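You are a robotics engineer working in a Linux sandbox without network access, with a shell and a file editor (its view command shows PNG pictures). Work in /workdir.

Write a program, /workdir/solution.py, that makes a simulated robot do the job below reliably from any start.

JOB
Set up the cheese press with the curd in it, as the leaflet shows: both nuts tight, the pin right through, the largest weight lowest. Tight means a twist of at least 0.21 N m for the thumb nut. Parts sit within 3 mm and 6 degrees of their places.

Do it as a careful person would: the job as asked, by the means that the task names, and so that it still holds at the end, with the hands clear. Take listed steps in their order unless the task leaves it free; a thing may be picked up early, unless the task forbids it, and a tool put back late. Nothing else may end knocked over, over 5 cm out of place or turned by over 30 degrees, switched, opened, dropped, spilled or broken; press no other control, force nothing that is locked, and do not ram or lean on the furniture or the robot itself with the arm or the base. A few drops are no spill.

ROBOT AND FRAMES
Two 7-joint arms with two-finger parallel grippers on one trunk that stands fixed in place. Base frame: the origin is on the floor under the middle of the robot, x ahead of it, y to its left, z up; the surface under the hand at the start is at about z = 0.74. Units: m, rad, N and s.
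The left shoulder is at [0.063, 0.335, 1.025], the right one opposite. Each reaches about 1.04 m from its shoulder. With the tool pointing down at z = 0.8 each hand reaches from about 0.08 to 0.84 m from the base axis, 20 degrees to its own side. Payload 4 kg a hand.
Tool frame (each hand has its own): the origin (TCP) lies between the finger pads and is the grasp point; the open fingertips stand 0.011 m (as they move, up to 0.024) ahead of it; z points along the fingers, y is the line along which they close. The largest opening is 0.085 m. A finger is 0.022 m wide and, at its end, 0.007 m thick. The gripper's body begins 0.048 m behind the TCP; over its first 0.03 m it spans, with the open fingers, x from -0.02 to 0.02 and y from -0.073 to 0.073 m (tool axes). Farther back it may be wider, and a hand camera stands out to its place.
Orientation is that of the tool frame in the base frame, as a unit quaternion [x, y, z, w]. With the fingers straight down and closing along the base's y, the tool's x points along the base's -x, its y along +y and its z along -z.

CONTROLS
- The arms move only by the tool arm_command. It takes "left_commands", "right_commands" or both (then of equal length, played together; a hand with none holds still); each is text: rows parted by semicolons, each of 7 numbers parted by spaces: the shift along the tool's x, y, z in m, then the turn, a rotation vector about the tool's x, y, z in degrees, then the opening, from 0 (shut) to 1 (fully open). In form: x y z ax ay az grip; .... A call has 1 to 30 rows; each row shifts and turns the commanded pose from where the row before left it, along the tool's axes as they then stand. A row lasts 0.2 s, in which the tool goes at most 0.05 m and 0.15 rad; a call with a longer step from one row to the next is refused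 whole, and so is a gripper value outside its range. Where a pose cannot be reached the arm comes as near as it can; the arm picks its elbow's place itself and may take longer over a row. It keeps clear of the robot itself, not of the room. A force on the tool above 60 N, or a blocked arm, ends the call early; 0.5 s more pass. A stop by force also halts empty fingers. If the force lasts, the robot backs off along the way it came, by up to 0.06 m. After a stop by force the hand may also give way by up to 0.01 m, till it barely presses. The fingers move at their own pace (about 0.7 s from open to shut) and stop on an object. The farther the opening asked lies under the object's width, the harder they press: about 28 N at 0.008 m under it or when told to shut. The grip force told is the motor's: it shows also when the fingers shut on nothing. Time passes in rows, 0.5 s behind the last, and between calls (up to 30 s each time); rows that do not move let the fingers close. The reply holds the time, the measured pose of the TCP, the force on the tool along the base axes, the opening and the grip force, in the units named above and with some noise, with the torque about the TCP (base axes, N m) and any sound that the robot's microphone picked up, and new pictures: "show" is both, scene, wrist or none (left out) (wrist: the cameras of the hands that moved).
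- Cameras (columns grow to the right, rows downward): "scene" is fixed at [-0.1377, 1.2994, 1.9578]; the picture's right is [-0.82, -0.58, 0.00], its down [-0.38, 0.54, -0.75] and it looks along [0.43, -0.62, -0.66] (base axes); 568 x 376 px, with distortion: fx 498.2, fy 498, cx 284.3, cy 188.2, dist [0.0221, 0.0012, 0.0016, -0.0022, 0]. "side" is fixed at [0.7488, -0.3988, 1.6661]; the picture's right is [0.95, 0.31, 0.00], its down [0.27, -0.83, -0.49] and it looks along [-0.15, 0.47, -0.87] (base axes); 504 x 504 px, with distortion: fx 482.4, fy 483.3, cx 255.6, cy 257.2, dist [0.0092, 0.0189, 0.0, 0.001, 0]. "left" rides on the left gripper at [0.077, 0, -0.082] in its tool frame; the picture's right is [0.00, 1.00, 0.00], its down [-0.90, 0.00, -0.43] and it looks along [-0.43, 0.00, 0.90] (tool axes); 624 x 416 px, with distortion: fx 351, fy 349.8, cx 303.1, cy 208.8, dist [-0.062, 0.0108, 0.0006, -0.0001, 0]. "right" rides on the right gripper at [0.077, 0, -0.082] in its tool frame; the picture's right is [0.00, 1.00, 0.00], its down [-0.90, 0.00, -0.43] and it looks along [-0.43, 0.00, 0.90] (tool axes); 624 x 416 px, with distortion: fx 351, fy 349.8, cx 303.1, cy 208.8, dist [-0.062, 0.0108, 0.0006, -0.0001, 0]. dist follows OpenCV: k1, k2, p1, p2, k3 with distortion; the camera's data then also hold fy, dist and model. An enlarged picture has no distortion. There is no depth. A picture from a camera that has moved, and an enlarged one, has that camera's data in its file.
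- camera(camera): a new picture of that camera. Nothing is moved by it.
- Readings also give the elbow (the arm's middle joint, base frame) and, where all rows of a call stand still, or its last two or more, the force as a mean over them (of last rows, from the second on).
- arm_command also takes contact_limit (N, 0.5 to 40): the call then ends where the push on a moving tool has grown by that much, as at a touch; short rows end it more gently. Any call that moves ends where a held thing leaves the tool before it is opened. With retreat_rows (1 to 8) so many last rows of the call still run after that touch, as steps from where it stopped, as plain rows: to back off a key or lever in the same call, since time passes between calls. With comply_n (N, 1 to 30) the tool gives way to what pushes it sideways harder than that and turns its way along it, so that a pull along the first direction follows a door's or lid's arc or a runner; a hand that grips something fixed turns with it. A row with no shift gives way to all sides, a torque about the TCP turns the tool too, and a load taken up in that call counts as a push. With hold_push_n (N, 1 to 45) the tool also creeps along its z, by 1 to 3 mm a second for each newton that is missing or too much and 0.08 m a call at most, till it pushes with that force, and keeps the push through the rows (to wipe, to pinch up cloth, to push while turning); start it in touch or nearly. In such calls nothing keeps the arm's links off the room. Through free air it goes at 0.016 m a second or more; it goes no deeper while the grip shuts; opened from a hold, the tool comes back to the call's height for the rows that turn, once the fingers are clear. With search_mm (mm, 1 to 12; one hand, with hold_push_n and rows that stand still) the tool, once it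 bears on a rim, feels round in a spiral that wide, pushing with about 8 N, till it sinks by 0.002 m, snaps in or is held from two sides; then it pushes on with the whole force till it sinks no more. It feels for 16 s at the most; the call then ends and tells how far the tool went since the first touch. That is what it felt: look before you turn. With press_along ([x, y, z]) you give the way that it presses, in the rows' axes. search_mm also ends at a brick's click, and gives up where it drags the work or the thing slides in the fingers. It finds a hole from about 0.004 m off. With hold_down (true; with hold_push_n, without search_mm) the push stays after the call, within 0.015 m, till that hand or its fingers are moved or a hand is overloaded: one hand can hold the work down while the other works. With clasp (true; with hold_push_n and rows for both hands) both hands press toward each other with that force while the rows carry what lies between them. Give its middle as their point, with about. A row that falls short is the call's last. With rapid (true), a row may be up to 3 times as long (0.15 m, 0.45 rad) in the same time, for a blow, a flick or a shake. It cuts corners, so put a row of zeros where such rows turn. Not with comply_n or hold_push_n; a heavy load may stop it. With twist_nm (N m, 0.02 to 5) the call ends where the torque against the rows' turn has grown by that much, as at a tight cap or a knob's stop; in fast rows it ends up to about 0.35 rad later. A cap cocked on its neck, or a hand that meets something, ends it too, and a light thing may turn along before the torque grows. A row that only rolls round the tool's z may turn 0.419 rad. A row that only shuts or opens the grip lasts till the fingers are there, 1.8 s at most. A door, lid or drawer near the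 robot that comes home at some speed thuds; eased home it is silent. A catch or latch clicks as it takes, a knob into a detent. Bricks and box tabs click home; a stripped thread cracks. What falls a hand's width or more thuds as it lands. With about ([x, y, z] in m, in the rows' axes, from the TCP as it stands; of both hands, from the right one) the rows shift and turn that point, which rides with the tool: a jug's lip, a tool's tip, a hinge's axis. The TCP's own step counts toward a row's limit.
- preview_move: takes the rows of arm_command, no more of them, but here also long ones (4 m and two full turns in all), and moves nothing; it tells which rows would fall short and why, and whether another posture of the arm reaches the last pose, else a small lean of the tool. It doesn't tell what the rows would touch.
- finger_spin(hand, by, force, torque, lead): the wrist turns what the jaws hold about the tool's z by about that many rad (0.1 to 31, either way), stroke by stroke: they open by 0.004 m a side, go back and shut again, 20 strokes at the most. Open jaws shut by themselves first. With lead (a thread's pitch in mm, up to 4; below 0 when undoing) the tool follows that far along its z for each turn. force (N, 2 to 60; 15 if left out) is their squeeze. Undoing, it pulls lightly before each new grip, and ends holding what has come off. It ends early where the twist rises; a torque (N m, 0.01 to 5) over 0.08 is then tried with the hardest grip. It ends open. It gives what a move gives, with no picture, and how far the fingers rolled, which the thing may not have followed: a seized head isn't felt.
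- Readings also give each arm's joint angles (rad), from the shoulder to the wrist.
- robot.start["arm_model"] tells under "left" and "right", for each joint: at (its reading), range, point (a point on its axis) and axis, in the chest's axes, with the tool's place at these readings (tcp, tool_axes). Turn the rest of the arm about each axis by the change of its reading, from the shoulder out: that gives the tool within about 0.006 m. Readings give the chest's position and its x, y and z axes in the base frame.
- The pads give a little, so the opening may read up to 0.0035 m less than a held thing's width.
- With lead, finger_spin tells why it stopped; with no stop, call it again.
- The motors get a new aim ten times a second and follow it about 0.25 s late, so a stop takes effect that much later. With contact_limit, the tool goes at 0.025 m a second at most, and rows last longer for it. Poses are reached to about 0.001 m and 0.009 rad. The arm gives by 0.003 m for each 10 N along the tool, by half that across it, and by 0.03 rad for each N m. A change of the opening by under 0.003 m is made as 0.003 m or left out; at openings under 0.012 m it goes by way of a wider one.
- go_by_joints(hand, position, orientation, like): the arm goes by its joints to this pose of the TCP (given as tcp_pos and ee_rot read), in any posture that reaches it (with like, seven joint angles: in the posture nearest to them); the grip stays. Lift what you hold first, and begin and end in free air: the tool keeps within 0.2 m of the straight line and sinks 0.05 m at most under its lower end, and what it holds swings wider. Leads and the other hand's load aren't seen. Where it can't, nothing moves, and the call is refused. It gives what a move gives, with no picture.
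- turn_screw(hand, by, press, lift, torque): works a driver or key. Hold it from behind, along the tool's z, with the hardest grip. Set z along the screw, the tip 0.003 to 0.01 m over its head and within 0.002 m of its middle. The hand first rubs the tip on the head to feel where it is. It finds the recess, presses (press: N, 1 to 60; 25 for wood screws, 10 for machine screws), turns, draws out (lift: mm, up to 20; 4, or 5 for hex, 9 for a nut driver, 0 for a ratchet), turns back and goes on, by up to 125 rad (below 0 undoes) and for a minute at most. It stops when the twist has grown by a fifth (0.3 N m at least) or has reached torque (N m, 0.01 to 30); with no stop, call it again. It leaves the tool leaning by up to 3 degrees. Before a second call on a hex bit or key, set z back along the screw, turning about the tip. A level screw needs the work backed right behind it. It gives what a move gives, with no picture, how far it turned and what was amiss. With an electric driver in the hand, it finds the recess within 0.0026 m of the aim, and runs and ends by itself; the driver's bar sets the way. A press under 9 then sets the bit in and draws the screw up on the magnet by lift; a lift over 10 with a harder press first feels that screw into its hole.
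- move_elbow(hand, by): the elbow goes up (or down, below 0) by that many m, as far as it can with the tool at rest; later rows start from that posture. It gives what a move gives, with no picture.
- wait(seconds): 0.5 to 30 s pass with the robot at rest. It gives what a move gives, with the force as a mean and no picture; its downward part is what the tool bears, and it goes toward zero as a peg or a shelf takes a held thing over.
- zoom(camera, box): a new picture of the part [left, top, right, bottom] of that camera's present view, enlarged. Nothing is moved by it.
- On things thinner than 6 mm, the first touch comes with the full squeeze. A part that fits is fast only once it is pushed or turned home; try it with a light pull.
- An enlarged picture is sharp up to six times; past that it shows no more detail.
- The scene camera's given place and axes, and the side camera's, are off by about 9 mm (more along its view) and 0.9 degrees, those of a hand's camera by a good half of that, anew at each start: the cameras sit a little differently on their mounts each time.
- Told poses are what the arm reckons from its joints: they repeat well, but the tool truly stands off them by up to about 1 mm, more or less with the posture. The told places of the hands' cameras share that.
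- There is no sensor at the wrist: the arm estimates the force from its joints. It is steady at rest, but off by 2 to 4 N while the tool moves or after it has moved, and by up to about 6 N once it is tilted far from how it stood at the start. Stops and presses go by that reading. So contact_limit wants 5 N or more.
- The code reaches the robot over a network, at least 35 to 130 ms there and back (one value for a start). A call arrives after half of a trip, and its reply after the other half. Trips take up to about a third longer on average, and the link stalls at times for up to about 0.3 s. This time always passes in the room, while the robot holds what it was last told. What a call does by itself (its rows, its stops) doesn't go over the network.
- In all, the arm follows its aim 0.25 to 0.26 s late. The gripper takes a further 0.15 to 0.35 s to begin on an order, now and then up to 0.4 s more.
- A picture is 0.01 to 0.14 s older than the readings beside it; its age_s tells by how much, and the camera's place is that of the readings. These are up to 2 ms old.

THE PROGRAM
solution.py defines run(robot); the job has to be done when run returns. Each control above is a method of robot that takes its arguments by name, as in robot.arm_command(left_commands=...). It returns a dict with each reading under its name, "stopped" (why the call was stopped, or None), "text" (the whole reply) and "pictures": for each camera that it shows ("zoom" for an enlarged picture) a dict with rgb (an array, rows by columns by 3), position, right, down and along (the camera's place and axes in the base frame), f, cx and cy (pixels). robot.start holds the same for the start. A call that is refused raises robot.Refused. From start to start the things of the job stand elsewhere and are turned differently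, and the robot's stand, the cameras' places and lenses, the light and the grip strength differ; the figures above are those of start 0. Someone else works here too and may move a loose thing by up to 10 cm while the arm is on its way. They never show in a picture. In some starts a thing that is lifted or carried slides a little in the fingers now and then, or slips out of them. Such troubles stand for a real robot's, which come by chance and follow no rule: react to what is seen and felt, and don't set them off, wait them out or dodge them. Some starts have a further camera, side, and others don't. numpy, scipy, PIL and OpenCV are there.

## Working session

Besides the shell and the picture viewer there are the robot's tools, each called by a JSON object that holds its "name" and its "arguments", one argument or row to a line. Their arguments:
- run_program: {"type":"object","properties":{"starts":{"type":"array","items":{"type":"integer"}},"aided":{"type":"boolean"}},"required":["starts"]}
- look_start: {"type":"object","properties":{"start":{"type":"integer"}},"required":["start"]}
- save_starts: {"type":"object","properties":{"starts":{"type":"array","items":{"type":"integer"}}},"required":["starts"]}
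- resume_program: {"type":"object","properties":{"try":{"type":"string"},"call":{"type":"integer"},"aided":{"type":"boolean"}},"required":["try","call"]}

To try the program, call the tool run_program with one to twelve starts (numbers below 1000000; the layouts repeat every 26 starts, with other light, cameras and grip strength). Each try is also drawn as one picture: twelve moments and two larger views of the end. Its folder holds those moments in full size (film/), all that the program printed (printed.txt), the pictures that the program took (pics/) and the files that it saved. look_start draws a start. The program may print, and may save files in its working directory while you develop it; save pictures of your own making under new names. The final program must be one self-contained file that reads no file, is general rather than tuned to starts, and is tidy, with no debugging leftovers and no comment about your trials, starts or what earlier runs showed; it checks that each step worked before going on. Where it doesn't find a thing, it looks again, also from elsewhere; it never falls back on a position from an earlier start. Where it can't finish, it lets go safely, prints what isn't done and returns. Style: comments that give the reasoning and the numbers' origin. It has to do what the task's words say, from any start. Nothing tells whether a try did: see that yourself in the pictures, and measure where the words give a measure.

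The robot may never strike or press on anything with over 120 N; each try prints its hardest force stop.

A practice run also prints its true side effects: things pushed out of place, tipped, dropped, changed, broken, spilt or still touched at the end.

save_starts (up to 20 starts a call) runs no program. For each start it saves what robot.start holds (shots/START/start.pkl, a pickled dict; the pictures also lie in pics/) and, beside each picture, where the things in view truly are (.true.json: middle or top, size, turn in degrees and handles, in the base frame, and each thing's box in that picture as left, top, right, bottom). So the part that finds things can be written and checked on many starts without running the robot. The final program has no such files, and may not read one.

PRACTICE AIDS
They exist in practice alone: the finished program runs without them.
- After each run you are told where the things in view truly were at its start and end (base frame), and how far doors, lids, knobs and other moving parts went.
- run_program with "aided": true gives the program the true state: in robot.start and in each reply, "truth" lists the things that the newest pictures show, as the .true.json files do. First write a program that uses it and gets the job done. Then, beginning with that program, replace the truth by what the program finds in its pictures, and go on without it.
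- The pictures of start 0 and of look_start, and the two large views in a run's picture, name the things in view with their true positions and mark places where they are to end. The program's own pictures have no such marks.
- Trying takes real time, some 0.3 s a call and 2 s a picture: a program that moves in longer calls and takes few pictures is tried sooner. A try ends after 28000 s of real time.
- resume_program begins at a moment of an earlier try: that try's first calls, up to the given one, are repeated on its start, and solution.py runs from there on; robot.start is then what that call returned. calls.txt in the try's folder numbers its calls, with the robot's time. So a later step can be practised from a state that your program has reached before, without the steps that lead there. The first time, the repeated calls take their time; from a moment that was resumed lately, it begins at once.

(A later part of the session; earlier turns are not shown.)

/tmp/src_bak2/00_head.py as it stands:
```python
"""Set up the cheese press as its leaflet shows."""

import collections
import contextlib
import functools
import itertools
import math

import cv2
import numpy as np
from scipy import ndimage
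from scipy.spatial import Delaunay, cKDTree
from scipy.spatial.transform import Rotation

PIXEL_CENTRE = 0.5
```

{"name": "run_program", "arguments": {
  "starts": [3,7,17,22]
}}

```text
start 3: the program ran to its end; ended at 2011 s after 868 calls; force stops 0; side effects: none; picture: runs/038_start3/film.png
truly, at the start (base frame, m): cheese press base middle [0.72, 0.11, 0.812], turned -103.0 degrees; whey dish middle [0.514, 0.46, 0.749], turned -84.0 degrees; cheese mould middle [0.622, 0.492, 0.769], turned 75.0 degrees; round of curd middle [0.772, 0.369, 0.766], turned -94.0 degrees; wooden follower middle [0.724, 0.499, 0.754], turned 137.0 degrees; head rail middle [0.523, 0.078, 0.772], turned -90.0 degrees; press plunger middle [0.486, -0.341, 0.771], turned -100.0 degrees; press arm middle [0.58, 0.097, 0.769], turned -90.0 degrees; pivot pin middle [0.709, -0.213, 0.747], turned 90.0 degrees; large iron weight middle [0.616, -0.234, 0.746], turned 119.0 degrees; middle iron weight middle [0.651, -0.105, 0.746], turned 26.0 degrees; small iron weight middle [0.524, -0.246, 0.746], turned 49.0 degrees; thumb nut middle [0.547, 0.306, 0.747], turned 124.0 degrees; thumb nut middle [0.583, -0.116, 0.747], turned 15.0 degrees; curd saucer middle [0.772, 0.369, 0.747], turned -94.0 degrees
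truly, at the end (base frame, m): cheese press base middle [0.729, 0.128, 0.812], turned -103.0 degrees; whey dish middle [0.733, 0.146, 0.764], turned -111.0 degrees; cheese mould middle [0.733, 0.146, 0.788], turned 47.0 degrees; round of curd middle [0.732, 0.145, 0.785], turned -137.0 degrees; wooden follower middle [0.733, 0.147, 0.82], turned 109.0 degrees; head rail middle [0.739, 0.173, 0.887], turned -103.0 degrees; press plunger middle [0.734, 0.147, 0.864], turned -53.0 degrees; press arm middle [0.728, 0.127, 0.924], turned -103.0 degrees; pivot pin middle [0.754, 0.262, 0.909], turned -103.0 degrees; large iron weight middle [0.7, 0.001, 0.91], turned 132.0 degrees; middle iron weight middle [0.7, 0.0, 0.923], turned 27.0 degrees; small iron weight middle [0.7, -0.001, 0.935], turned 11.0 degrees; thumb nut middle [0.747, 0.209, 0.876], turned 77.0 degrees; thumb nut middle [0.719, 0.085, 0.876], turned 21.0 degrees
[123] SABOTAGE rail [0.68 0.08 0.94]
[124] the right hand lost what it held; looking again
[180] the rail stuck 31 mm short of its seat
[183] the base is not where it was; looking again
[231] the rail stuck 29 mm short of its seat
[234] the base is not where it was; looking again
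[271] the base is not where it was; looking again
[449] the first nut is not on its stud; looking again
[685] SABOTAGE pin [0.67 0.23 0.87]
[686] the left hand lost what it held; looking again
[745] SABOTAGE large weight [ 0.64 -0.13  0.78]
[746] the right hand lost what it held; looking again
[821] SABOTAGE small weight [ 0.65 -0.04  0.93]
[822] the right hand lost what it held; looking again
[868] DONE

start 7: the program ran to its end; ended at 1140 s after 504 calls; force stops 0; side effects: none; picture: runs/038_start7/film.png
truly, at the start (base frame, m): cheese press base middle [0.708, 0.038, 0.812], turned 90.0 degrees; whey dish middle [0.612, 0.281, 0.749], turned -69.0 degrees; cheese mould middle [0.495, 0.436, 0.769], turned -126.0 degrees; round of curd middle [0.766, 0.281, 0.766], turned -92.0 degrees; wooden follower middle [0.854, 0.411, 0.754], turned 27.0 degrees; head rail middle [0.466, 0.041, 0.772], turned 82.0 degrees; press plunger middle [0.584, 0.057, 0.771], turned -98.0 degrees; press arm middle [0.53, 0.047, 0.769], turned -90.0 degrees; pivot pin middle [0.635, -0.217, 0.747], turned 98.0 degrees; large iron weight middle [0.638, -0.395, 0.746], turned -129.0 degrees; middle iron weight middle [0.596, -0.115, 0.746], turned -3.0 degrees; small iron weight middle [0.469, -0.131, 0.746], turned -8.0 degrees; thumb nut middle [0.474, 0.224, 0.747], turned 100.0 degrees; thumb nut middle [0.404, -0.209, 0.747], turned -33.0 degrees; pin holder middle [0.702, -0.21, 0.753], turned -90.0 degrees
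truly, at the end (base frame, m): cheese press base middle [0.709, 0.039, 0.812], turned 89.0 degrees; whey dish middle [0.71, 0.018, 0.764], turned 0.0 degrees; cheese mould middle [0.71, 0.018, 0.788], turned -172.0 degrees; round of curd middle [0.711, 0.018, 0.785], turned -108.0 degrees; wooden follower middle [0.711, 0.019, 0.82], turned -33.0 degrees; head rail middle [0.708, -0.009, 0.887], turned 89.0 degrees; press plunger middle [0.584, 0.057, 0.771], turned -98.0 degrees; press arm middle [0.53, 0.047, 0.769], turned -90.0 degrees; pivot pin middle [0.635, -0.217, 0.747], turned 98.0 degrees; large iron weight middle [0.638, -0.395, 0.746], turned -129.0 degrees; middle iron weight middle [0.596, -0.115, 0.746], turned -3.0 degrees; small iron weight middle [0.469, -0.131, 0.746], turned -8.0 degrees; thumb nut middle [0.674, 0.066, 0.767], turned -123.0 degrees; thumb nut middle [0.708, -0.045, 0.876], turned -28.0 degrees; curd saucer middle [0.766, 0.281, 0.747], turned -92.0 degrees; leaflet middle [0.952, 0.067, 0.873], turned -87.0 degrees
[35] SABOTAGE dish [0.64 0.15 0.83]
[36] the left hand lost what it held; looking again
[276] SABOTAGE second nut [0.68 0.08 0.91]
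[277] the left hand lost what it held; looking again
[308] the fingers did not close on the second nut; looking again
[339] the fingers did not close on the second nut; looking again
[370] the fingers did not close on the second nut; looking again
[427] the fingers did not close on the second nut; looking again
[458] the fingers did not close on the second nut; looking again
[480] neither hand can get at the second nut; looking again
[498] neither hand can get at the second nut; looking again
[504] GAVE UP the second nut could not be put in

start 17: the program ran to its end; ended at 1019 s after 452 calls; force stops 0; side effects: none; picture: runs/038_start17/film.png
truly, at the start (base frame, m): cheese press base middle [0.728, -0.056, 0.812], turned -82.0 degrees; whey dish middle [0.63, 0.207, 0.749], turned -99.0 degrees; cheese mould middle [0.563, 0.4, 0.769], turned -151.0 degrees; round of curd middle [0.781, 0.251, 0.766], turned -98.0 degrees; wooden follower middle [0.837, 0.397, 0.754], turned -174.0 degrees; head rail middle [0.503, 0.076, 0.772], turned -85.0 degrees; press plunger middle [0.531, -0.27, 0.771], turned -30.0 degrees; press arm middle [0.605, -0.062, 0.769], turned -89.0 degrees; pivot pin middle [0.766, -0.345, 0.753], turned 164.0 degrees; large iron weight middle [0.637, -0.466, 0.746], turned 89.0 degrees; middle iron weight middle [0.668, -0.322, 0.746], turned -155.0 degrees; small iron weight middle [0.518, -0.401, 0.746], turned -35.0 degrees; thumb nut middle [0.583, 0.122, 0.747], turned -88.0 degrees; thumb nut middle [0.491, -0.174, 0.747], turned -36.0 degrees; pin holder middle [0.795, -0.299, 0.753], turned -97.0 degrees
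truly, at the end (base frame, m): cheese press base middle [0.728, -0.056, 0.812], turned -82.0 degrees; whey dish middle [0.725, -0.037, 0.764], turned 130.0 degrees; cheese mould middle [0.631, 0.128, 0.78], turned -172.0 degrees; round of curd middle [0.781, 0.251, 0.766], turned -98.0 degrees; wooden follower middle [0.837, 0.397, 0.754], turned -174.0 degrees; head rail middle [0.503, 0.076, 0.772], turned -85.0 degrees; press plunger middle [0.531, -0.27, 0.771], turned -30.0 degrees; press arm middle [0.605, -0.062, 0.769], turned -89.0 degrees; pivot pin middle [0.766, -0.345, 0.753], turned 164.0 degrees; large iron weight middle [0.637, -0.466, 0.746], turned 89.0 degrees; middle iron weight middle [0.668, -0.322, 0.746], turned -155.0 degrees; small iron weight middle [0.518, -0.401, 0.746], turned -35.0 degrees; thumb nut middle [0.583, 0.122, 0.747], turned -87.0 degrees; thumb nut middle [0.491, -0.174, 0.747], turned -36.0 degrees; curd saucer middle [0.781, 0.251, 0.747], turned -98.0 degrees; leaflet middle [0.988, -0.054, 0.873], turned -101.0 degrees
[35] SABOTAGE dish [0.75 0.1  0.85]
[36] the left hand lost what it held; looking again
[87] SABOTAGE mould [0.63 0.08 0.81]
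[88] the left hand lost what it held; looking again
[135] the mould is nowhere to be seen; looking again
[187] the mould is nowhere to be seen; looking again
[246] the mould is nowhere to be seen; looking again
[302] the mould is nowhere to be seen; looking again
[347] the mould is nowhere to be seen; looking again
[400] the mould is nowhere to be seen; looking again
[445] the mould is nowhere to be seen; looking again
[452] GAVE UP the mould could not be put in

start 22: the program ran to its end; ended at 1496 s after 753 calls; force stops 0; side effects: none; picture: runs/038_start22/film.png
truly, at the start (base frame, m): cheese press base middle [0.717, 0.105, 0.812], turned -62.0 degrees; whey dish middle [0.527, 0.494, 0.749], turned -96.0 degrees; cheese mould middle [0.663, 0.55, 0.769], turned -75.0 degrees; round of curd middle [0.753, 0.363, 0.766], turned -109.0 degrees; wooden follower middle [0.865, 0.492, 0.754], turned 111.0 degrees; head rail middle [0.487, 0.232, 0.772], turned -82.0 degrees; press plunger middle [0.49, 0.061, 0.771], turned 108.0 degrees; press arm middle [0.553, 0.218, 0.769], turned 91.0 degrees; pivot pin middle [0.819, -0.212, 0.747], turned 9.0 degrees; large iron weight middle [0.639, -0.278, 0.746], turned 113.0 degrees; middle iron weight middle [0.642, -0.119, 0.746], turned 94.0 degrees; small iron weight middle [0.535, -0.254, 0.746], turned -104.0 degrees; thumb nut middle [0.635, 0.417, 0.747], turned 60.0 degrees; thumb nut middle [0.483, -0.131, 0.747], turned 30.0 degrees; curd saucer middle [0.753, 0.363, 0.747], turned -109.0 degrees
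truly, at the end (base frame, m): cheese press base middle [0.717, 0.105, 0.812], turned -62.0 degrees; whey dish middle [0.708, 0.122, 0.764], turned -88.0 degrees; cheese mould middle [0.709, 0.123, 0.788], turned -106.0 degrees; round of curd middle [0.708, 0.123, 0.785], turned -117.0 degrees; wooden follower middle [0.709, 0.122, 0.82], turned 54.0 degrees; head rail middle [0.695, 0.147, 0.887], turned -62.0 degrees; press plunger middle [0.49, 0.061, 0.771], turned 108.0 degrees; press arm middle [0.553, 0.218, 0.769], turned 91.0 degrees; pivot pin middle [0.819, -0.212, 0.747], turned 9.0 degrees; large iron weight middle [0.639, -0.278, 0.746], turned 113.0 degrees; middle iron weight middle [0.642, -0.119, 0.746], turned 94.0 degrees; small iron weight middle [0.535, -0.254, 0.746], turned -104.0 degrees; thumb nut middle [0.677, 0.179, 0.876], turned 29.0 degrees; thumb nut middle [0.715, 0.062, 0.773], turned 77.0 degrees; curd saucer middle [0.753, 0.363, 0.747], turned -109.0 degrees; leaflet middle [1.003, 0.143, 0.873], turned -86.0 degrees
[31] the dish is not where it was; looking again
[60] SABOTAGE dish [0.76 0.19 0.89]
[61] the left hand lost what it held; looking again
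[92] the dish is not seen between the fingers; looking again
[170] the curd did not come up: stopped in row 2 (left hand): the held thing left the tool; the commanded pose is now the measured one; looking again
[249] SABOTAGE rail [0.51 0.21 0.82]
[250] the left hand lost what it held; looking again
[302] SABOTAGE first nut [0.64 0.37 0.77]
[303] the left hand lost what it held; looking again
[443] SABOTAGE second nut [0.7  0.07 0.93]
[444] the left hand lost what it held; looking again
[489] neither hand can get at the second nut; looking again
[530] the second nut is nowhere to be seen; looking again
[573] the second nut is nowhere to be seen; looking again
[615] the second nut is nowhere to be seen; looking again
[663] the second nut is nowhere to be seen; looking again
[705] the second nut is nowhere to be seen; looking again
[746] the second nut is nowhere to be seen; looking again
[753] GAVE UP the second nut could not be put in
```

```bash
cd /workdir; ls; wc -l src/*.py; cat dev/b dev/build.sh; cat dev/x_job.py dev/x_exp.py; ls runs | tail -20
```

```text
__pycache__
dev
pics
runs
shots
solution.py
src
start0
   17 src/00_head.py
  224 src/10_geometry.py
  192 src/20_parts.py
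  290 src/30_vision.py
  256 src/40_hand.py
  113 src/50_plan.py
  288 src/60_bench.py
   85 src/65_nuts.py
  339 src/70_job.py
 1804 total
#!/bin/bash
/workdir/dev/build.sh dev/log.py dev/trace.py dev/x_job.py dev/x_exp.py
#!/bin/bash
# build.sh [extra files]: concatenates src (and dev-only extras) into solution.py
cd /workdir
python - "$@" <<'P'
import sys,glob
open('solution.py','w').write('\n\n\n'.join(open(f).read().strip('\n') for f in sorted(glob.glob('src/*.py'))+sys.argv[1:]).replace('\n\n\n# ------','\n\n\n# ------')+'\n')
P
python -m py_compile solution.py && wc -l solution.py
def snapshot(bench, robot, name):
    import pickle, copy
    keys = ('mount', 'told_mount', 'opening', 'lens', 'picture_size', 'shoulder', 'roll_sign', 'home', 'heading_sign', 'hold', 'origin')
    S = _T.setdefault('snaps', {}); key = name
    while key in S: key += '+'
    S[key] = dict(call=robot.offset + len(robot.log), bench={k: copy.deepcopy(v) for k, v in vars(bench).items() if k not in ('hands', 'robot', 'offsets')},
        hands=[{**{k: getattr(h, k) for k in keys if k != 'hold'}, 'side': h.side, 'load': None} for h in bench.hands])
    pickle.dump(S, open('snaps.pkl', 'wb'))

def restore(robot):
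    import pickle
    name, s = pickle.load(open('/workdir/dev/resume.pkl', 'rb'))
    bench = Bench.__new__(Bench); vars(bench).update(s['bench']); bench.hands = []; bench.robot = robot
    bench.offsets = itertools.cycle([0 * X, 0.06 * (X + Y)]); vars(bench).setdefault('places', {})
    for d in s['hands']:
        h = Hand.__new__(Hand); h.origin = None; vars(h).update(d); h.robot = robot; h.hold = None; h.note(robot.start); bench.hands.append(h)
    robot.offset = s['call']
    return bench, name

def run(robot):
    robot = _T['robot'] = Log(robot)
    try:
        if robot.start.get('pictures') and robot.start['time'] < 0.05:
            bench = Bench(robot); begin(bench); name = None
        else:
            bench, name = restore(robot)
        if experiment(bench, name): return
        assemble(bench)
        for hand in bench.hands: bench.park(hand)
        print('DONE')
    except Trouble as e:
        print('GAVE UP', e)
    finally:
        robot.save()
def experiment(bench, name):
    import random
    global put_in
    rnd = random.Random(int(bench.hands[0].mount[0, 3] * 1e7)); real = put_in; done = set(); play = Hand.play; armed = []
    def sab(bench, n, *a):
        if n not in done and rnd.random() < 0.6 and n not in ('curd',): armed.append(n)
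        done.add(n)
        return real(bench, n, *a)
    def drop(self, items, *a, **k):
        if armed and self.load and len(items) > 3:
            n = armed.pop(); i = rnd.randrange(1, len(items)); items = items[:i + 2]
            rows, last = [], self.pose
            for j, pose in enumerate(items):
                step, last = inverse(last) @ pose, pose
                rows.append(" ".join(f"{v:.6f}" for v in (*step[:3, 3], *turn_of(step) / DEG, (self.opening if j < i - 1 else self.hold.opening) / OPEN)))
            for f in range(0, len(rows), 30): self.note(self.robot.arm_command(**{f"{self.side}_commands": "; ".join(rows[f:f + 30])}))
            print('SABOTAGE', n, np.round(apply(self.pose @ self.load[1], SHAPES[n].middle), 2))
            return play(self, [self.hold.opening])
        return play(self, items, *a, **k)
    put_in = sab; Hand.play = drop
032_start25
032_start4
032_start5
033_start10
033_start14
033_start25
033_start4
034_start14
035_start10
035_start14
036_start14
036_start4
037_start17
037_start22
037_start3
037_start7
038_start17
038_start22
038_start3
038_start7
```

```bash
cd /workdir; cat src/00_head.py src/10_geometry.py src/20_parts.py
```

```text
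"""Set up the cheese press as its leaflet shows."""

import collections
import contextlib
import copy
import functools
import itertools
import math

import cv2
import numpy as np
from scipy import ndimage
from scipy.spatial import Delaunay, cKDTree
from scipy.spatial.transform import Rotation

PIXEL_CENTRE = 0.5

# ---------------------------------------------------------------- frames

MM = 0.001
DEG = math.pi / 180
X, Y, Z = np.eye(3)


def unit(v):
    v = np.asarray(v, float)
    return v / np.linalg.norm(v, axis=-1, keepdims=True)


def frame(origin=(0, 0, 0), turn=None):
    """4 x 4 pose from an origin and a rotation matrix."""
    pose = np.eye(4)
    pose[:3, 3] = origin
    if turn is not None:
        pose[:3, :3] = turn
    return pose


def spin(vector):
    """Rotation matrix of a rotation vector."""
    return cv2.Rodrigues(np.asarray(vector, float))[0]


def turn_of(matrix):
    """Rotation vector of a rotation matrix."""
    return Rotation.from_matrix(matrix[:3, :3]).as_rotvec()


def level(origin, yaw=0.0):
    """Pose of an upright thing."""
    return frame(origin, spin(Z * yaw))


def yaw_of(pose):
    return math.atan2(pose[1, 0], pose[0, 0])


def tilt_of(pose):
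    return math.acos(min(1.0, max(-1.0, pose[2, 2])))


def upright(pose):
    """Whether a thing's z is within about 5 degrees of the vertical, either way up."""
    return abs(pose[2, 2]) > 0.995


def wrap(angle, period=2 * math.pi):
    return (angle + period / 2) % period - period / 2


def inverse(pose):
    return frame(-pose[:3, :3].T @ pose[:3, 3], pose[:3, :3].T)


def apply(pose, points):
    return np.asarray(points) @ pose[:3, :3].T + pose[:3, 3]


def shifted(pose, by):
    return frame(pose[:3, 3] + by, pose[:3, :3])


def turned(pose, vector, pivot):
    turn = spin(vector)
    return frame(pivot + turn @ (pose[:3, 3] - pivot), turn @ pose[:3, :3])


def gap(a, b):
    """Distance between the origins of two poses."""
    return float(np.linalg.norm(a[:3, 3] - b[:3, 3]))


# ---------------------------------------------------------------- shapes

class Shape:
    """A part as boxes and rods, for hiding and clearance, and as the edges that show in a picture.

    It is built in millimetres and answers in metres.
    """

    def __init__(self, step=1.5, squash=1.0):
        self.step, self.scale = step, np.array([1, squash, 1])  # a soft part looks narrower between the pads
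        self.boxes, self.rods, self.sides = [], [], []
        self.points, self.tangents = np.zeros((0, 3)), np.zeros((0, 3))

    def _add(self, points, tangents):
        self.points = np.vstack([self.points, points * MM])
        self.tangents = np.vstack([self.tangents, np.broadcast_to(tangents, points.shape)])
        return self

    def _shares(self, length, least):
        count = max(least, round(length / self.step + 0.013))
        return (np.arange(count)[:, None] + 0.5) / count

    def line(self, *corners):
        corners = np.array(corners, float)
        for a, b in zip(corners, corners[1:]):
            self._add(a + self._shares(np.linalg.norm(b - a), 2) * (b - a), unit(b - a))
        return self

    def ring(self, centre, radius, axis=2):
        u, v = np.eye(3)[(axis + 1) % 3], np.eye(3)[(axis + 2) % 3]
        angle = 2 * math.pi * self._shares(2 * math.pi * radius, 24)
        cos, sin = np.cos(angle), np.sin(angle)
        return self._add(np.array(centre, float) + radius * (cos * u + sin * v), cos * v - sin * u)

    def box(self, xs, ys, zs, edges=True):
        spans = np.sort(np.array([xs, ys, zs], float))
        self.boxes.append((spans.mean(1) * MM, np.diff(spans)[:, 0] / 2 * MM))
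        if edges:
            for axis in range(3):
                for u, v in itertools.product(spans[(axis + 1) % 3], spans[(axis + 2) % 3]):
                    self.line(*(np.roll([end, u, v], axis) for end in spans[axis]))
        return self

    def rod(self, span, radius, at=(0, 0), axis=2, bore=0.0, bevel=(0, 0), edges=True):
        """A cylinder or tube along an axis. A bevel of None leaves that end's rim out of the edges."""
        def on_axis(along):
            return np.roll([along, at[0], at[1]], axis).astype(float)

        self.rods.append((on_axis(np.mean(span)) * MM, axis, (span[1] - span[0]) / 2 * MM, radius * MM, bore * MM))
        if edges:
            low, high = span[0] + (bevel[0] or 0), span[1] - (bevel[1] or 0)
            for end, shoulder, cut in zip(span, (low, high), bevel):
                if cut is not None:
                    self.ring(on_axis(shoulder), radius, axis)
                if cut:
                    self.ring(on_axis(end), radius - cut, axis)
            spine = on_axis(low) + self._shares(high - low, 2) * (on_axis(high) - on_axis(low))
            self.sides.append((spine * MM, np.eye(3)[axis], radius * MM))
        return self

    def wires(self):
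        """Points along the edges of all solids, for telling how near they come to another shape."""
        wire = Shape(4)
        for centre, half in self.boxes:
            spans = np.c_[centre - half, centre + half] / MM
            wire.box(*spans)._add(np.array(list(itertools.product(*spans))), X)
        for centre, axis, half, radius, _ in self.rods:
            for along in np.linspace(-half, half, 2 + int(half / (5 * MM))):
                wire.ring((centre + along * np.eye(3)[axis]) / MM, radius / MM, axis)
        return wire.points

    def middle(self):
        return (self.wires.max(0) + self.wires.min(0)) / 2

    def half(self):
        return self.wires.max(0) - self.middle

    def edges(self, eye):
        """Points and tangents of all edges, with the rods' outlines as seen from eye (own frame)."""
        points, tangents = [self.points], [self.tangents]
        for spine, axis, radius in self.sides:
            out = eye / self.scale - spine[0]
            out -= axis * (out @ axis)
            far = max(np.linalg.norm(out), radius * 1.001)
            cos = radius / far
            for sign in (-1, 1):
                offset = radius * (cos * out + sign * math.sqrt(1 - cos * cos) * np.cross(axis, out)) / far
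                points.append(spine + offset)
                tangents.append(np.broadcast_to(axis, spine.shape))
        return np.vstack(points) * self.scale, np.vstack(tangents) * self.scale

    def hides(self, eye, points, shrink):
        """Which of the points lie behind the solids, shrunk so that their own surface stays visible."""
        eye, rays = eye / self.scale, (points - eye) / self.scale
        rays = np.where(np.abs(rays) < 1e-9, 1e-9, rays)
        hidden = np.zeros(len(points), bool)
        for centre, half in self.boxes:
            half = np.maximum(half - shrink, 1e-5)
            a, b = (centre - half - eye) / rays, (centre + half - eye) / rays
            hidden |= np.maximum(np.minimum(a, b).max(1), 0) < np.minimum(np.maximum(a, b).min(1), 1)
        for centre, axis, half, radius, bore in self.rods:
            start, across = eye - centre, [k for k in range(3) if k != axis]
            half = max(half - shrink, 1e-5)
            a, b = (-half - start[axis]) / rays[:, axis], (half - start[axis]) / rays[:, axis]
            speed = (rays[:, across] ** 2).sum(1)
            middle = -(rays[:, across] @ start[across]) / speed
            miss = start[across] @ start[across] - middle ** 2 * speed
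            chord = np.sqrt(np.maximum((radius - shrink) ** 2 - miss, 0) / speed)
            enter = np.maximum(np.maximum(np.minimum(a, b), middle - chord), 0)
            leave = np.minimum(np.minimum(np.maximum(a, b), middle + chord), 1)
            hit = enter < leave
            if bore:
                chord = np.sqrt(np.maximum((bore + shrink) ** 2 - miss, 0) / speed)
                hit &= (enter < middle - chord) | (leave > middle + chord)
            hidden |= hit
        return hidden

    def distance(self, points):
        """Signed distance of points (own frame) from the solids."""
        def outside(excess):
            return np.linalg.norm(np.maximum(excess, 0), axis=1) + np.minimum(excess.max(1), 0)

        best = np.full(len(points), np.inf)
        for centre, half in self.boxes:
            best = np.minimum(best, outside(np.abs(points - centre) - half))
        for centre, axis, half, radius, bore in self.rods:
            local = points - centre
            out = np.linalg.norm(np.delete(local, axis, 1), axis=1)
            radial = np.maximum(out - radius, bore - out) if bore else out - radius
            best = np.minimum(best, outside(np.c_[radial, np.abs(local[:, axis]) - half]))
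        return best


def clearance(shape, pose, others, enough):
    """How near a shape comes to other things, pairs of shape and pose; no more than enough is told."""
    least = enough
    for other, place in others:
        relative = inverse(place) @ pose
        apart = np.abs(apply(relative, shape.middle) - other.middle) - np.abs(relative[:3, :3]) @ shape.half - other.half
        if apart.max() < enough:
            for a, b, into in ((shape, other, relative), (other, shape, inverse(relative))):
                points = apply(into, a.wires)
                points = points[(np.abs(points - b.middle) < b.half + enough).all(1)]
                if len(points):
                    least = min(least, b.distance(points).min())
    return least
# ---------------------------------------------------------------- parts

# All sizes are in millimetres, measured on close pictures of the parts. Each part's frame has z up
# from its underside as it stands in the finished press.

TABLE = 0.74


def base_shape():
    """Origin under the recess; the long end, over which the weights hang, is +x."""
    shape = Shape(2).box((-140, 180), (-60, 60), (0, 20)).ring((0, 0, 20), 49.5).ring((0, 0, 18.5), 48)
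    for x in (-64, 64):
        shape.rod((20, 115), 9, at=(x, 0)).rod((115, 145), 4, at=(x, 0), bevel=(None, 0.5))
    return shape


def rail_shape():
    """Origin under the plunger's hole; the fork is at -x."""
    end, back, front, slot, floor = -137, -129.2, -105.3, 6.75, 40.2
    shape = Shape().box((end, 82), (-16, 16), (0, 14), edges=False)
    shape.box((end, front), (-16, 16), (0, floor), edges=False).box((end, back), (-16, 16), (0, 65), edges=False)
    for side in (-1, 1):
        y, inner = side * 16, side * slot
        shape.box((end, front), (inner, y), (0, 65), edges=False)
        shape.line((end, y, 0), (82, y, 0), (82, y, 14), (front, y, 14), (front, y, 65), (end, y, 65), (end, y, 0))
        shape.line((front, y, 65), (front, inner, 65), (back, inner, 65), (back, 0, 65))
        shape.line((front, inner, 65), (front, inner, floor), (front, 0, floor))
        shape.ring((side * 64, 0, 14), 5.77).ring((-117.3, y, 53), 4.76, axis=1)
    for x, z in ((end, 0), (end, 65), (82, 0), (82, 14), (front, 14)):
        shape.line((x, -16, z), (x, 16, z))
    return shape.ring((0, 0, 14), 7.8)


def arm_shape():
    """Origin under the eye; it tapers toward the pan with its peg at +x."""
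    shape = Shape().box((-11.5, 12.4), (-6, 6), (0, 24), edges=False).box((12.4, 267.5), (-6, 6), (0, 12), edges=False)
    for share in (0.125, 0.375, 0.625, 0.875):
        shape.box((12.4, 12.4 + 223 * share), (-6, 6), (0, 24 - 12 * share), edges=False)
    for y in (-6, 6):
        shape.line((250, y, 0), (-11.5, y, 0), (-11.5, y, 24), (12.4, y, 24), (236, y, 12), (250, y, 12))
        shape.ring((0, y, 12), 4.77, axis=1)
    for x, z in ((-11.5, 0), (-11.5, 24), (12.4, 24)):
        shape.line((x, -6, z), (x, 6, z))
    return shape.rod((0, 12), 18, at=(267.5, 0)).rod((12, 58), 4, at=(267.5, 0), bevel=(None, 1.5))


def polygon(sides, radius, phase=0.0):
    angles = (np.arange(sides + 1) + phase) * 2 * math.pi / sides
    return list(zip(radius * np.cos(angles), radius * np.sin(angles)))


def pin_shape():
    """Origin where the shaft leaves the eight-sided head; the shaft points along z."""
    shape = Shape(0.8).rod((0, 38), 3, bevel=(None, None)).rod((-18, 0), 7.5, edges=False).ring((0, 0, 42), 1.5)
    corners = polygon(8, 7.5 / math.cos(math.pi / 8), 0.5)
    for z in (-18, 0):
        shape.line(*[(x, y, z) for x, y in corners])
    for x, y in corners[:-1]:
        shape.line((x, y, -18), (x, y, 0))
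    return shape


def nut_shape():
    """A many-sided head on a collar. Its corners stand little over its flats, so it is drawn round."""
    shape = Shape(0.8).rod((4.8, 14), 13.7, bore=4.4, bevel=(0, 0.8)).rod((0, 4.8), 8, bore=4.4, bevel=(0, None))
    return shape.ring((0, 0, 14), 4.9).ring((0, 0, 0), 4.9)


def curd_shape(width=56):
    return Shape(1, width / 56).rod((0, 42), 28, bevel=(3, 3))


def weight_shape(radius):
    return Shape(1).rod((0, 12), radius, bore=4.75, bevel=(1.2, 1.2)).ring((0, 0, 12), 6.25).ring((0, 0, 10.5), 4.75)


def card_shape():
    """The leaflet, an A3 sheet on a board; origin at its lower edge, x up the sheet."""
    shape = Shape(4).box((0, 297), (-210, 210), (-10, 0), edges=False)
    return shape.line((297, -210, 0), (0, -210, 0), (0, 210, 0), (297, 210, 0))


def holder_shape():
    """A wooden stand with a socket and a cradle for the pin. It is not needed, but is in the way."""
    shape = Shape().box((-50, -10), (-12, 28), (0, 26)).ring((-30, 8, 26), 7).box((-10, 50), (-12, 28), (0, 8))
    shape.box((10, 40), (6, 28), (8, 17)).box((19, 31), (-28, -12), (0, 12.5))
    return shape.box((17, 21), (6, 28), (17, 22)).box((29, 33), (6, 28), (17, 22))


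SHAPES = {
    "leaflet": card_shape(),
    "holder": holder_shape(),
    "saucer": Shape(2).rod((0, 5), 45, edges=False).rod((5, 14), 55, bore=40, bevel=(None, 0)),
    "base": base_shape(),
    "dish": (Shape(1).rod((0, 18), 47, bore=44.4).ring((0, 0, 18), 44.4)
             .rod((4, 9), 29.3, bevel=(0, 2.2)).rod((0, 4), 44.4, edges=False)),
    "mould": Shape(1).rod((0, 58), 33.5, bore=30).ring((0, 0, 58), 31).ring((0, 0, 57), 30),
    "curd": curd_shape(),
    "follower": Shape(1).rod((0, 12), 29).rod((12, 28), 13, bevel=(0, 1)),
    "rail": rail_shape(),
    "first nut": nut_shape(),
    "second nut": nut_shape(),
    "plunger": Shape(1).rod((0, 48), 6, bevel=(0, None)).rod((48, 62), 12, bevel=(0, 1)),
    "arm": arm_shape(),
    "pin": pin_shape(),
    "large weight": weight_shape(27),
    "middle weight": weight_shape(22.5),
    "small weight": weight_shape(18.5),
}
ROUND = set(SHAPES) - {"leaflet", "holder", "base", "rail", "arm"}  # their turn about their own z does not matter


class Hold:
    """A way to pinch a part. Lengths are given in millimetres and kept in metres, directions in the part's frame.

    width  its size between the pads, which close along line
    spots  where it may be pinched, the best first
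    dip    how far beyond a spot the fingertips may reach in the direction down
    lean   how far the tool may lean from down about the closing line, in degrees
    play   the room between it and each open pad
    aside  how far a leaning pad may be moved sideways for its lower corner to cover the spot
    sides  where the hand's camera may be: 1 is the part's -x side and -1 the other
    """

    def __init__(self, width, spots, dip, lean=45, play=8, aside=6, sides=(1,), line=Y, down=-Z):
        self.width, self.spots, self.dip, self.aside = width * MM, np.array(spots) * MM, dip * MM, aside * MM
        self.leans = [angle * DEG for angle in np.arange(-180, 180, 7.5) if abs(angle) <= lean]
        self.opening = min(width + 2 * play, 85) * MM
        self.sides, self.line, self.down = sides, line, down


class Part:
    """Where a part belongs and how it gets there. Lengths are given in millimetres and kept in metres.

    on, seat  the thing that locates it, and its origin's place in that thing's frame
    depth     how far it slides along way, a direction of its own, from the first possible touch to its seat
    marks     the points of that thing which have to be seen for aiming
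    holds     the first is for putting it in, the others only for moving it or turning it over
    early     how far short of its seat the fingers let go
    """

    def __init__(self, on, seat, depth, marks, *holds, early=0, turn=None, way=-Z):
        self.on, self.seat, self.depth = on, frame(np.array(seat) * MM, turn), depth * MM
        self.marks, self.holds, self.early, self.way = np.array(marks) * MM, holds, early * MM, way


def circle(radius, z, x=0):
    return [(x + u, v, z) for u, v in polygon(8, radius)[:-1]]


def nut(x):
    return Part("base", (x, 0, 129), 16, circle(4, 145, x), Hold(27.4, [(0, 0, 9.4)], 7, play=6, aside=0),
                Hold(27.4, [(0, 0, 9.4)], 7, lean=180, play=6), early=6)


def weight(radius, below):
    return Part("arm", (267.5, 0, 12 + below), 46 - below, circle(4, 58, 267.5), Hold(2 * radius, [(0, 0, 6)], 3.7))


# In the leaflet's order.
PARTS = {
    # The dish is wider than the jaws open, so it is taken by its wall.
    "dish": Part("base", (0, 0, 15), 5, circle(49.5, 20), Hold(4, [(0, 45, 14)], 6, lean=20, play=5, sides=(1, -1))),
    "mould": Part("dish", (0, 0, 4), 5, circle(29.3, 9), Hold(67, [(0, 0, 43), (0, 0, 51)], 8, play=5),
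                  Hold(67, [(0, 0, 35)], 15, lean=100, play=5),
                  Hold(58, [(-27, 0, 29)], 14, lean=20, play=5, sides=(1, -1), line=Z, down=X)),
    "curd": Part("mould", (0, 0, 5), 53, circle(31, 58), Hold(56, [(0, 0, 34)], 6, lean=25),
                 Hold(56, [(0, 0, 24)], 18, lean=100), early=27),
    "follower": Part("mould", (0, 0, 47), 11, circle(31, 58), Hold(26, [(0, 0, 20)], 6),
                     Hold(58, [(0, 0, 6)], 9, lean=180, play=6)),
    # The fork puts the rail's centre of mass near x = -56, and it would block a camera on its side.
    "rail": Part("base", (0, 0, 115), 30, circle(4, 145, -64) + circle(4, 145, 64),
                 Hold(32, [(-48, 0, 7), (-32, 0, 7), (-64, 0, 7)], 4.7, sides=(-1,)),
                 Hold(31.7, [(-121, 0, 49)], 20, lean=100, play=6, sides=(1, -1), line=X)),
    "first nut": nut(-64),
    "second nut": nut(64),
    "plunger": Part("rail", (0, 0, -21), 35, circle(7.8, 14), Hold(24, [(0, 0, 55)], 11, lean=55),
                    Hold(12, [(0, 0, 20), (0, 0, 32)], 18, lean=180, play=6)),
    "arm": Part("rail", (-117.3, 0, 41), 24, [(x, y, 65) for x in (-129, -106) for y in (-7, 7)],
                Hold(12, [(66, 0, 10), (80, 0, 10)], 7.5),
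                Hold(8, [(267.5, 0, 40)], 20, lean=120, play=6, sides=(1, -1), line=X)),
    # The pin goes in from the side with the label, with the pads behind the face of its head. Where its
    # head cannot be got at, it is first moved by its shaft or by its two ends.
    "pin": Part("rail", (-117.3, -16, 53), 42, [(x, y, 65) for x in (-137, -106) for y in (-16, 16)],
                Hold(15, [(0, 0, -13.5), (0, 0, -18), (0, 0, -21.5)], 5.3, play=6, aside=0, sides=(1, -1), down=X),
                Hold(6, [(0, 0, 15), (0, 0, 22), (0, 0, 29)], 5.3, play=4, aside=0, sides=(1, -1), down=X),
                Hold(60, [(0, 0, 12)], 5.3, play=5, aside=5, sides=(1, -1), line=Z, down=X),
                turn=np.c_[-Z, -X, Y], way=Z),
    "large weight": weight(27, 0),
    "middle weight": weight(22.5, 12),
    "small weight": weight(18.5, 24),
}
```

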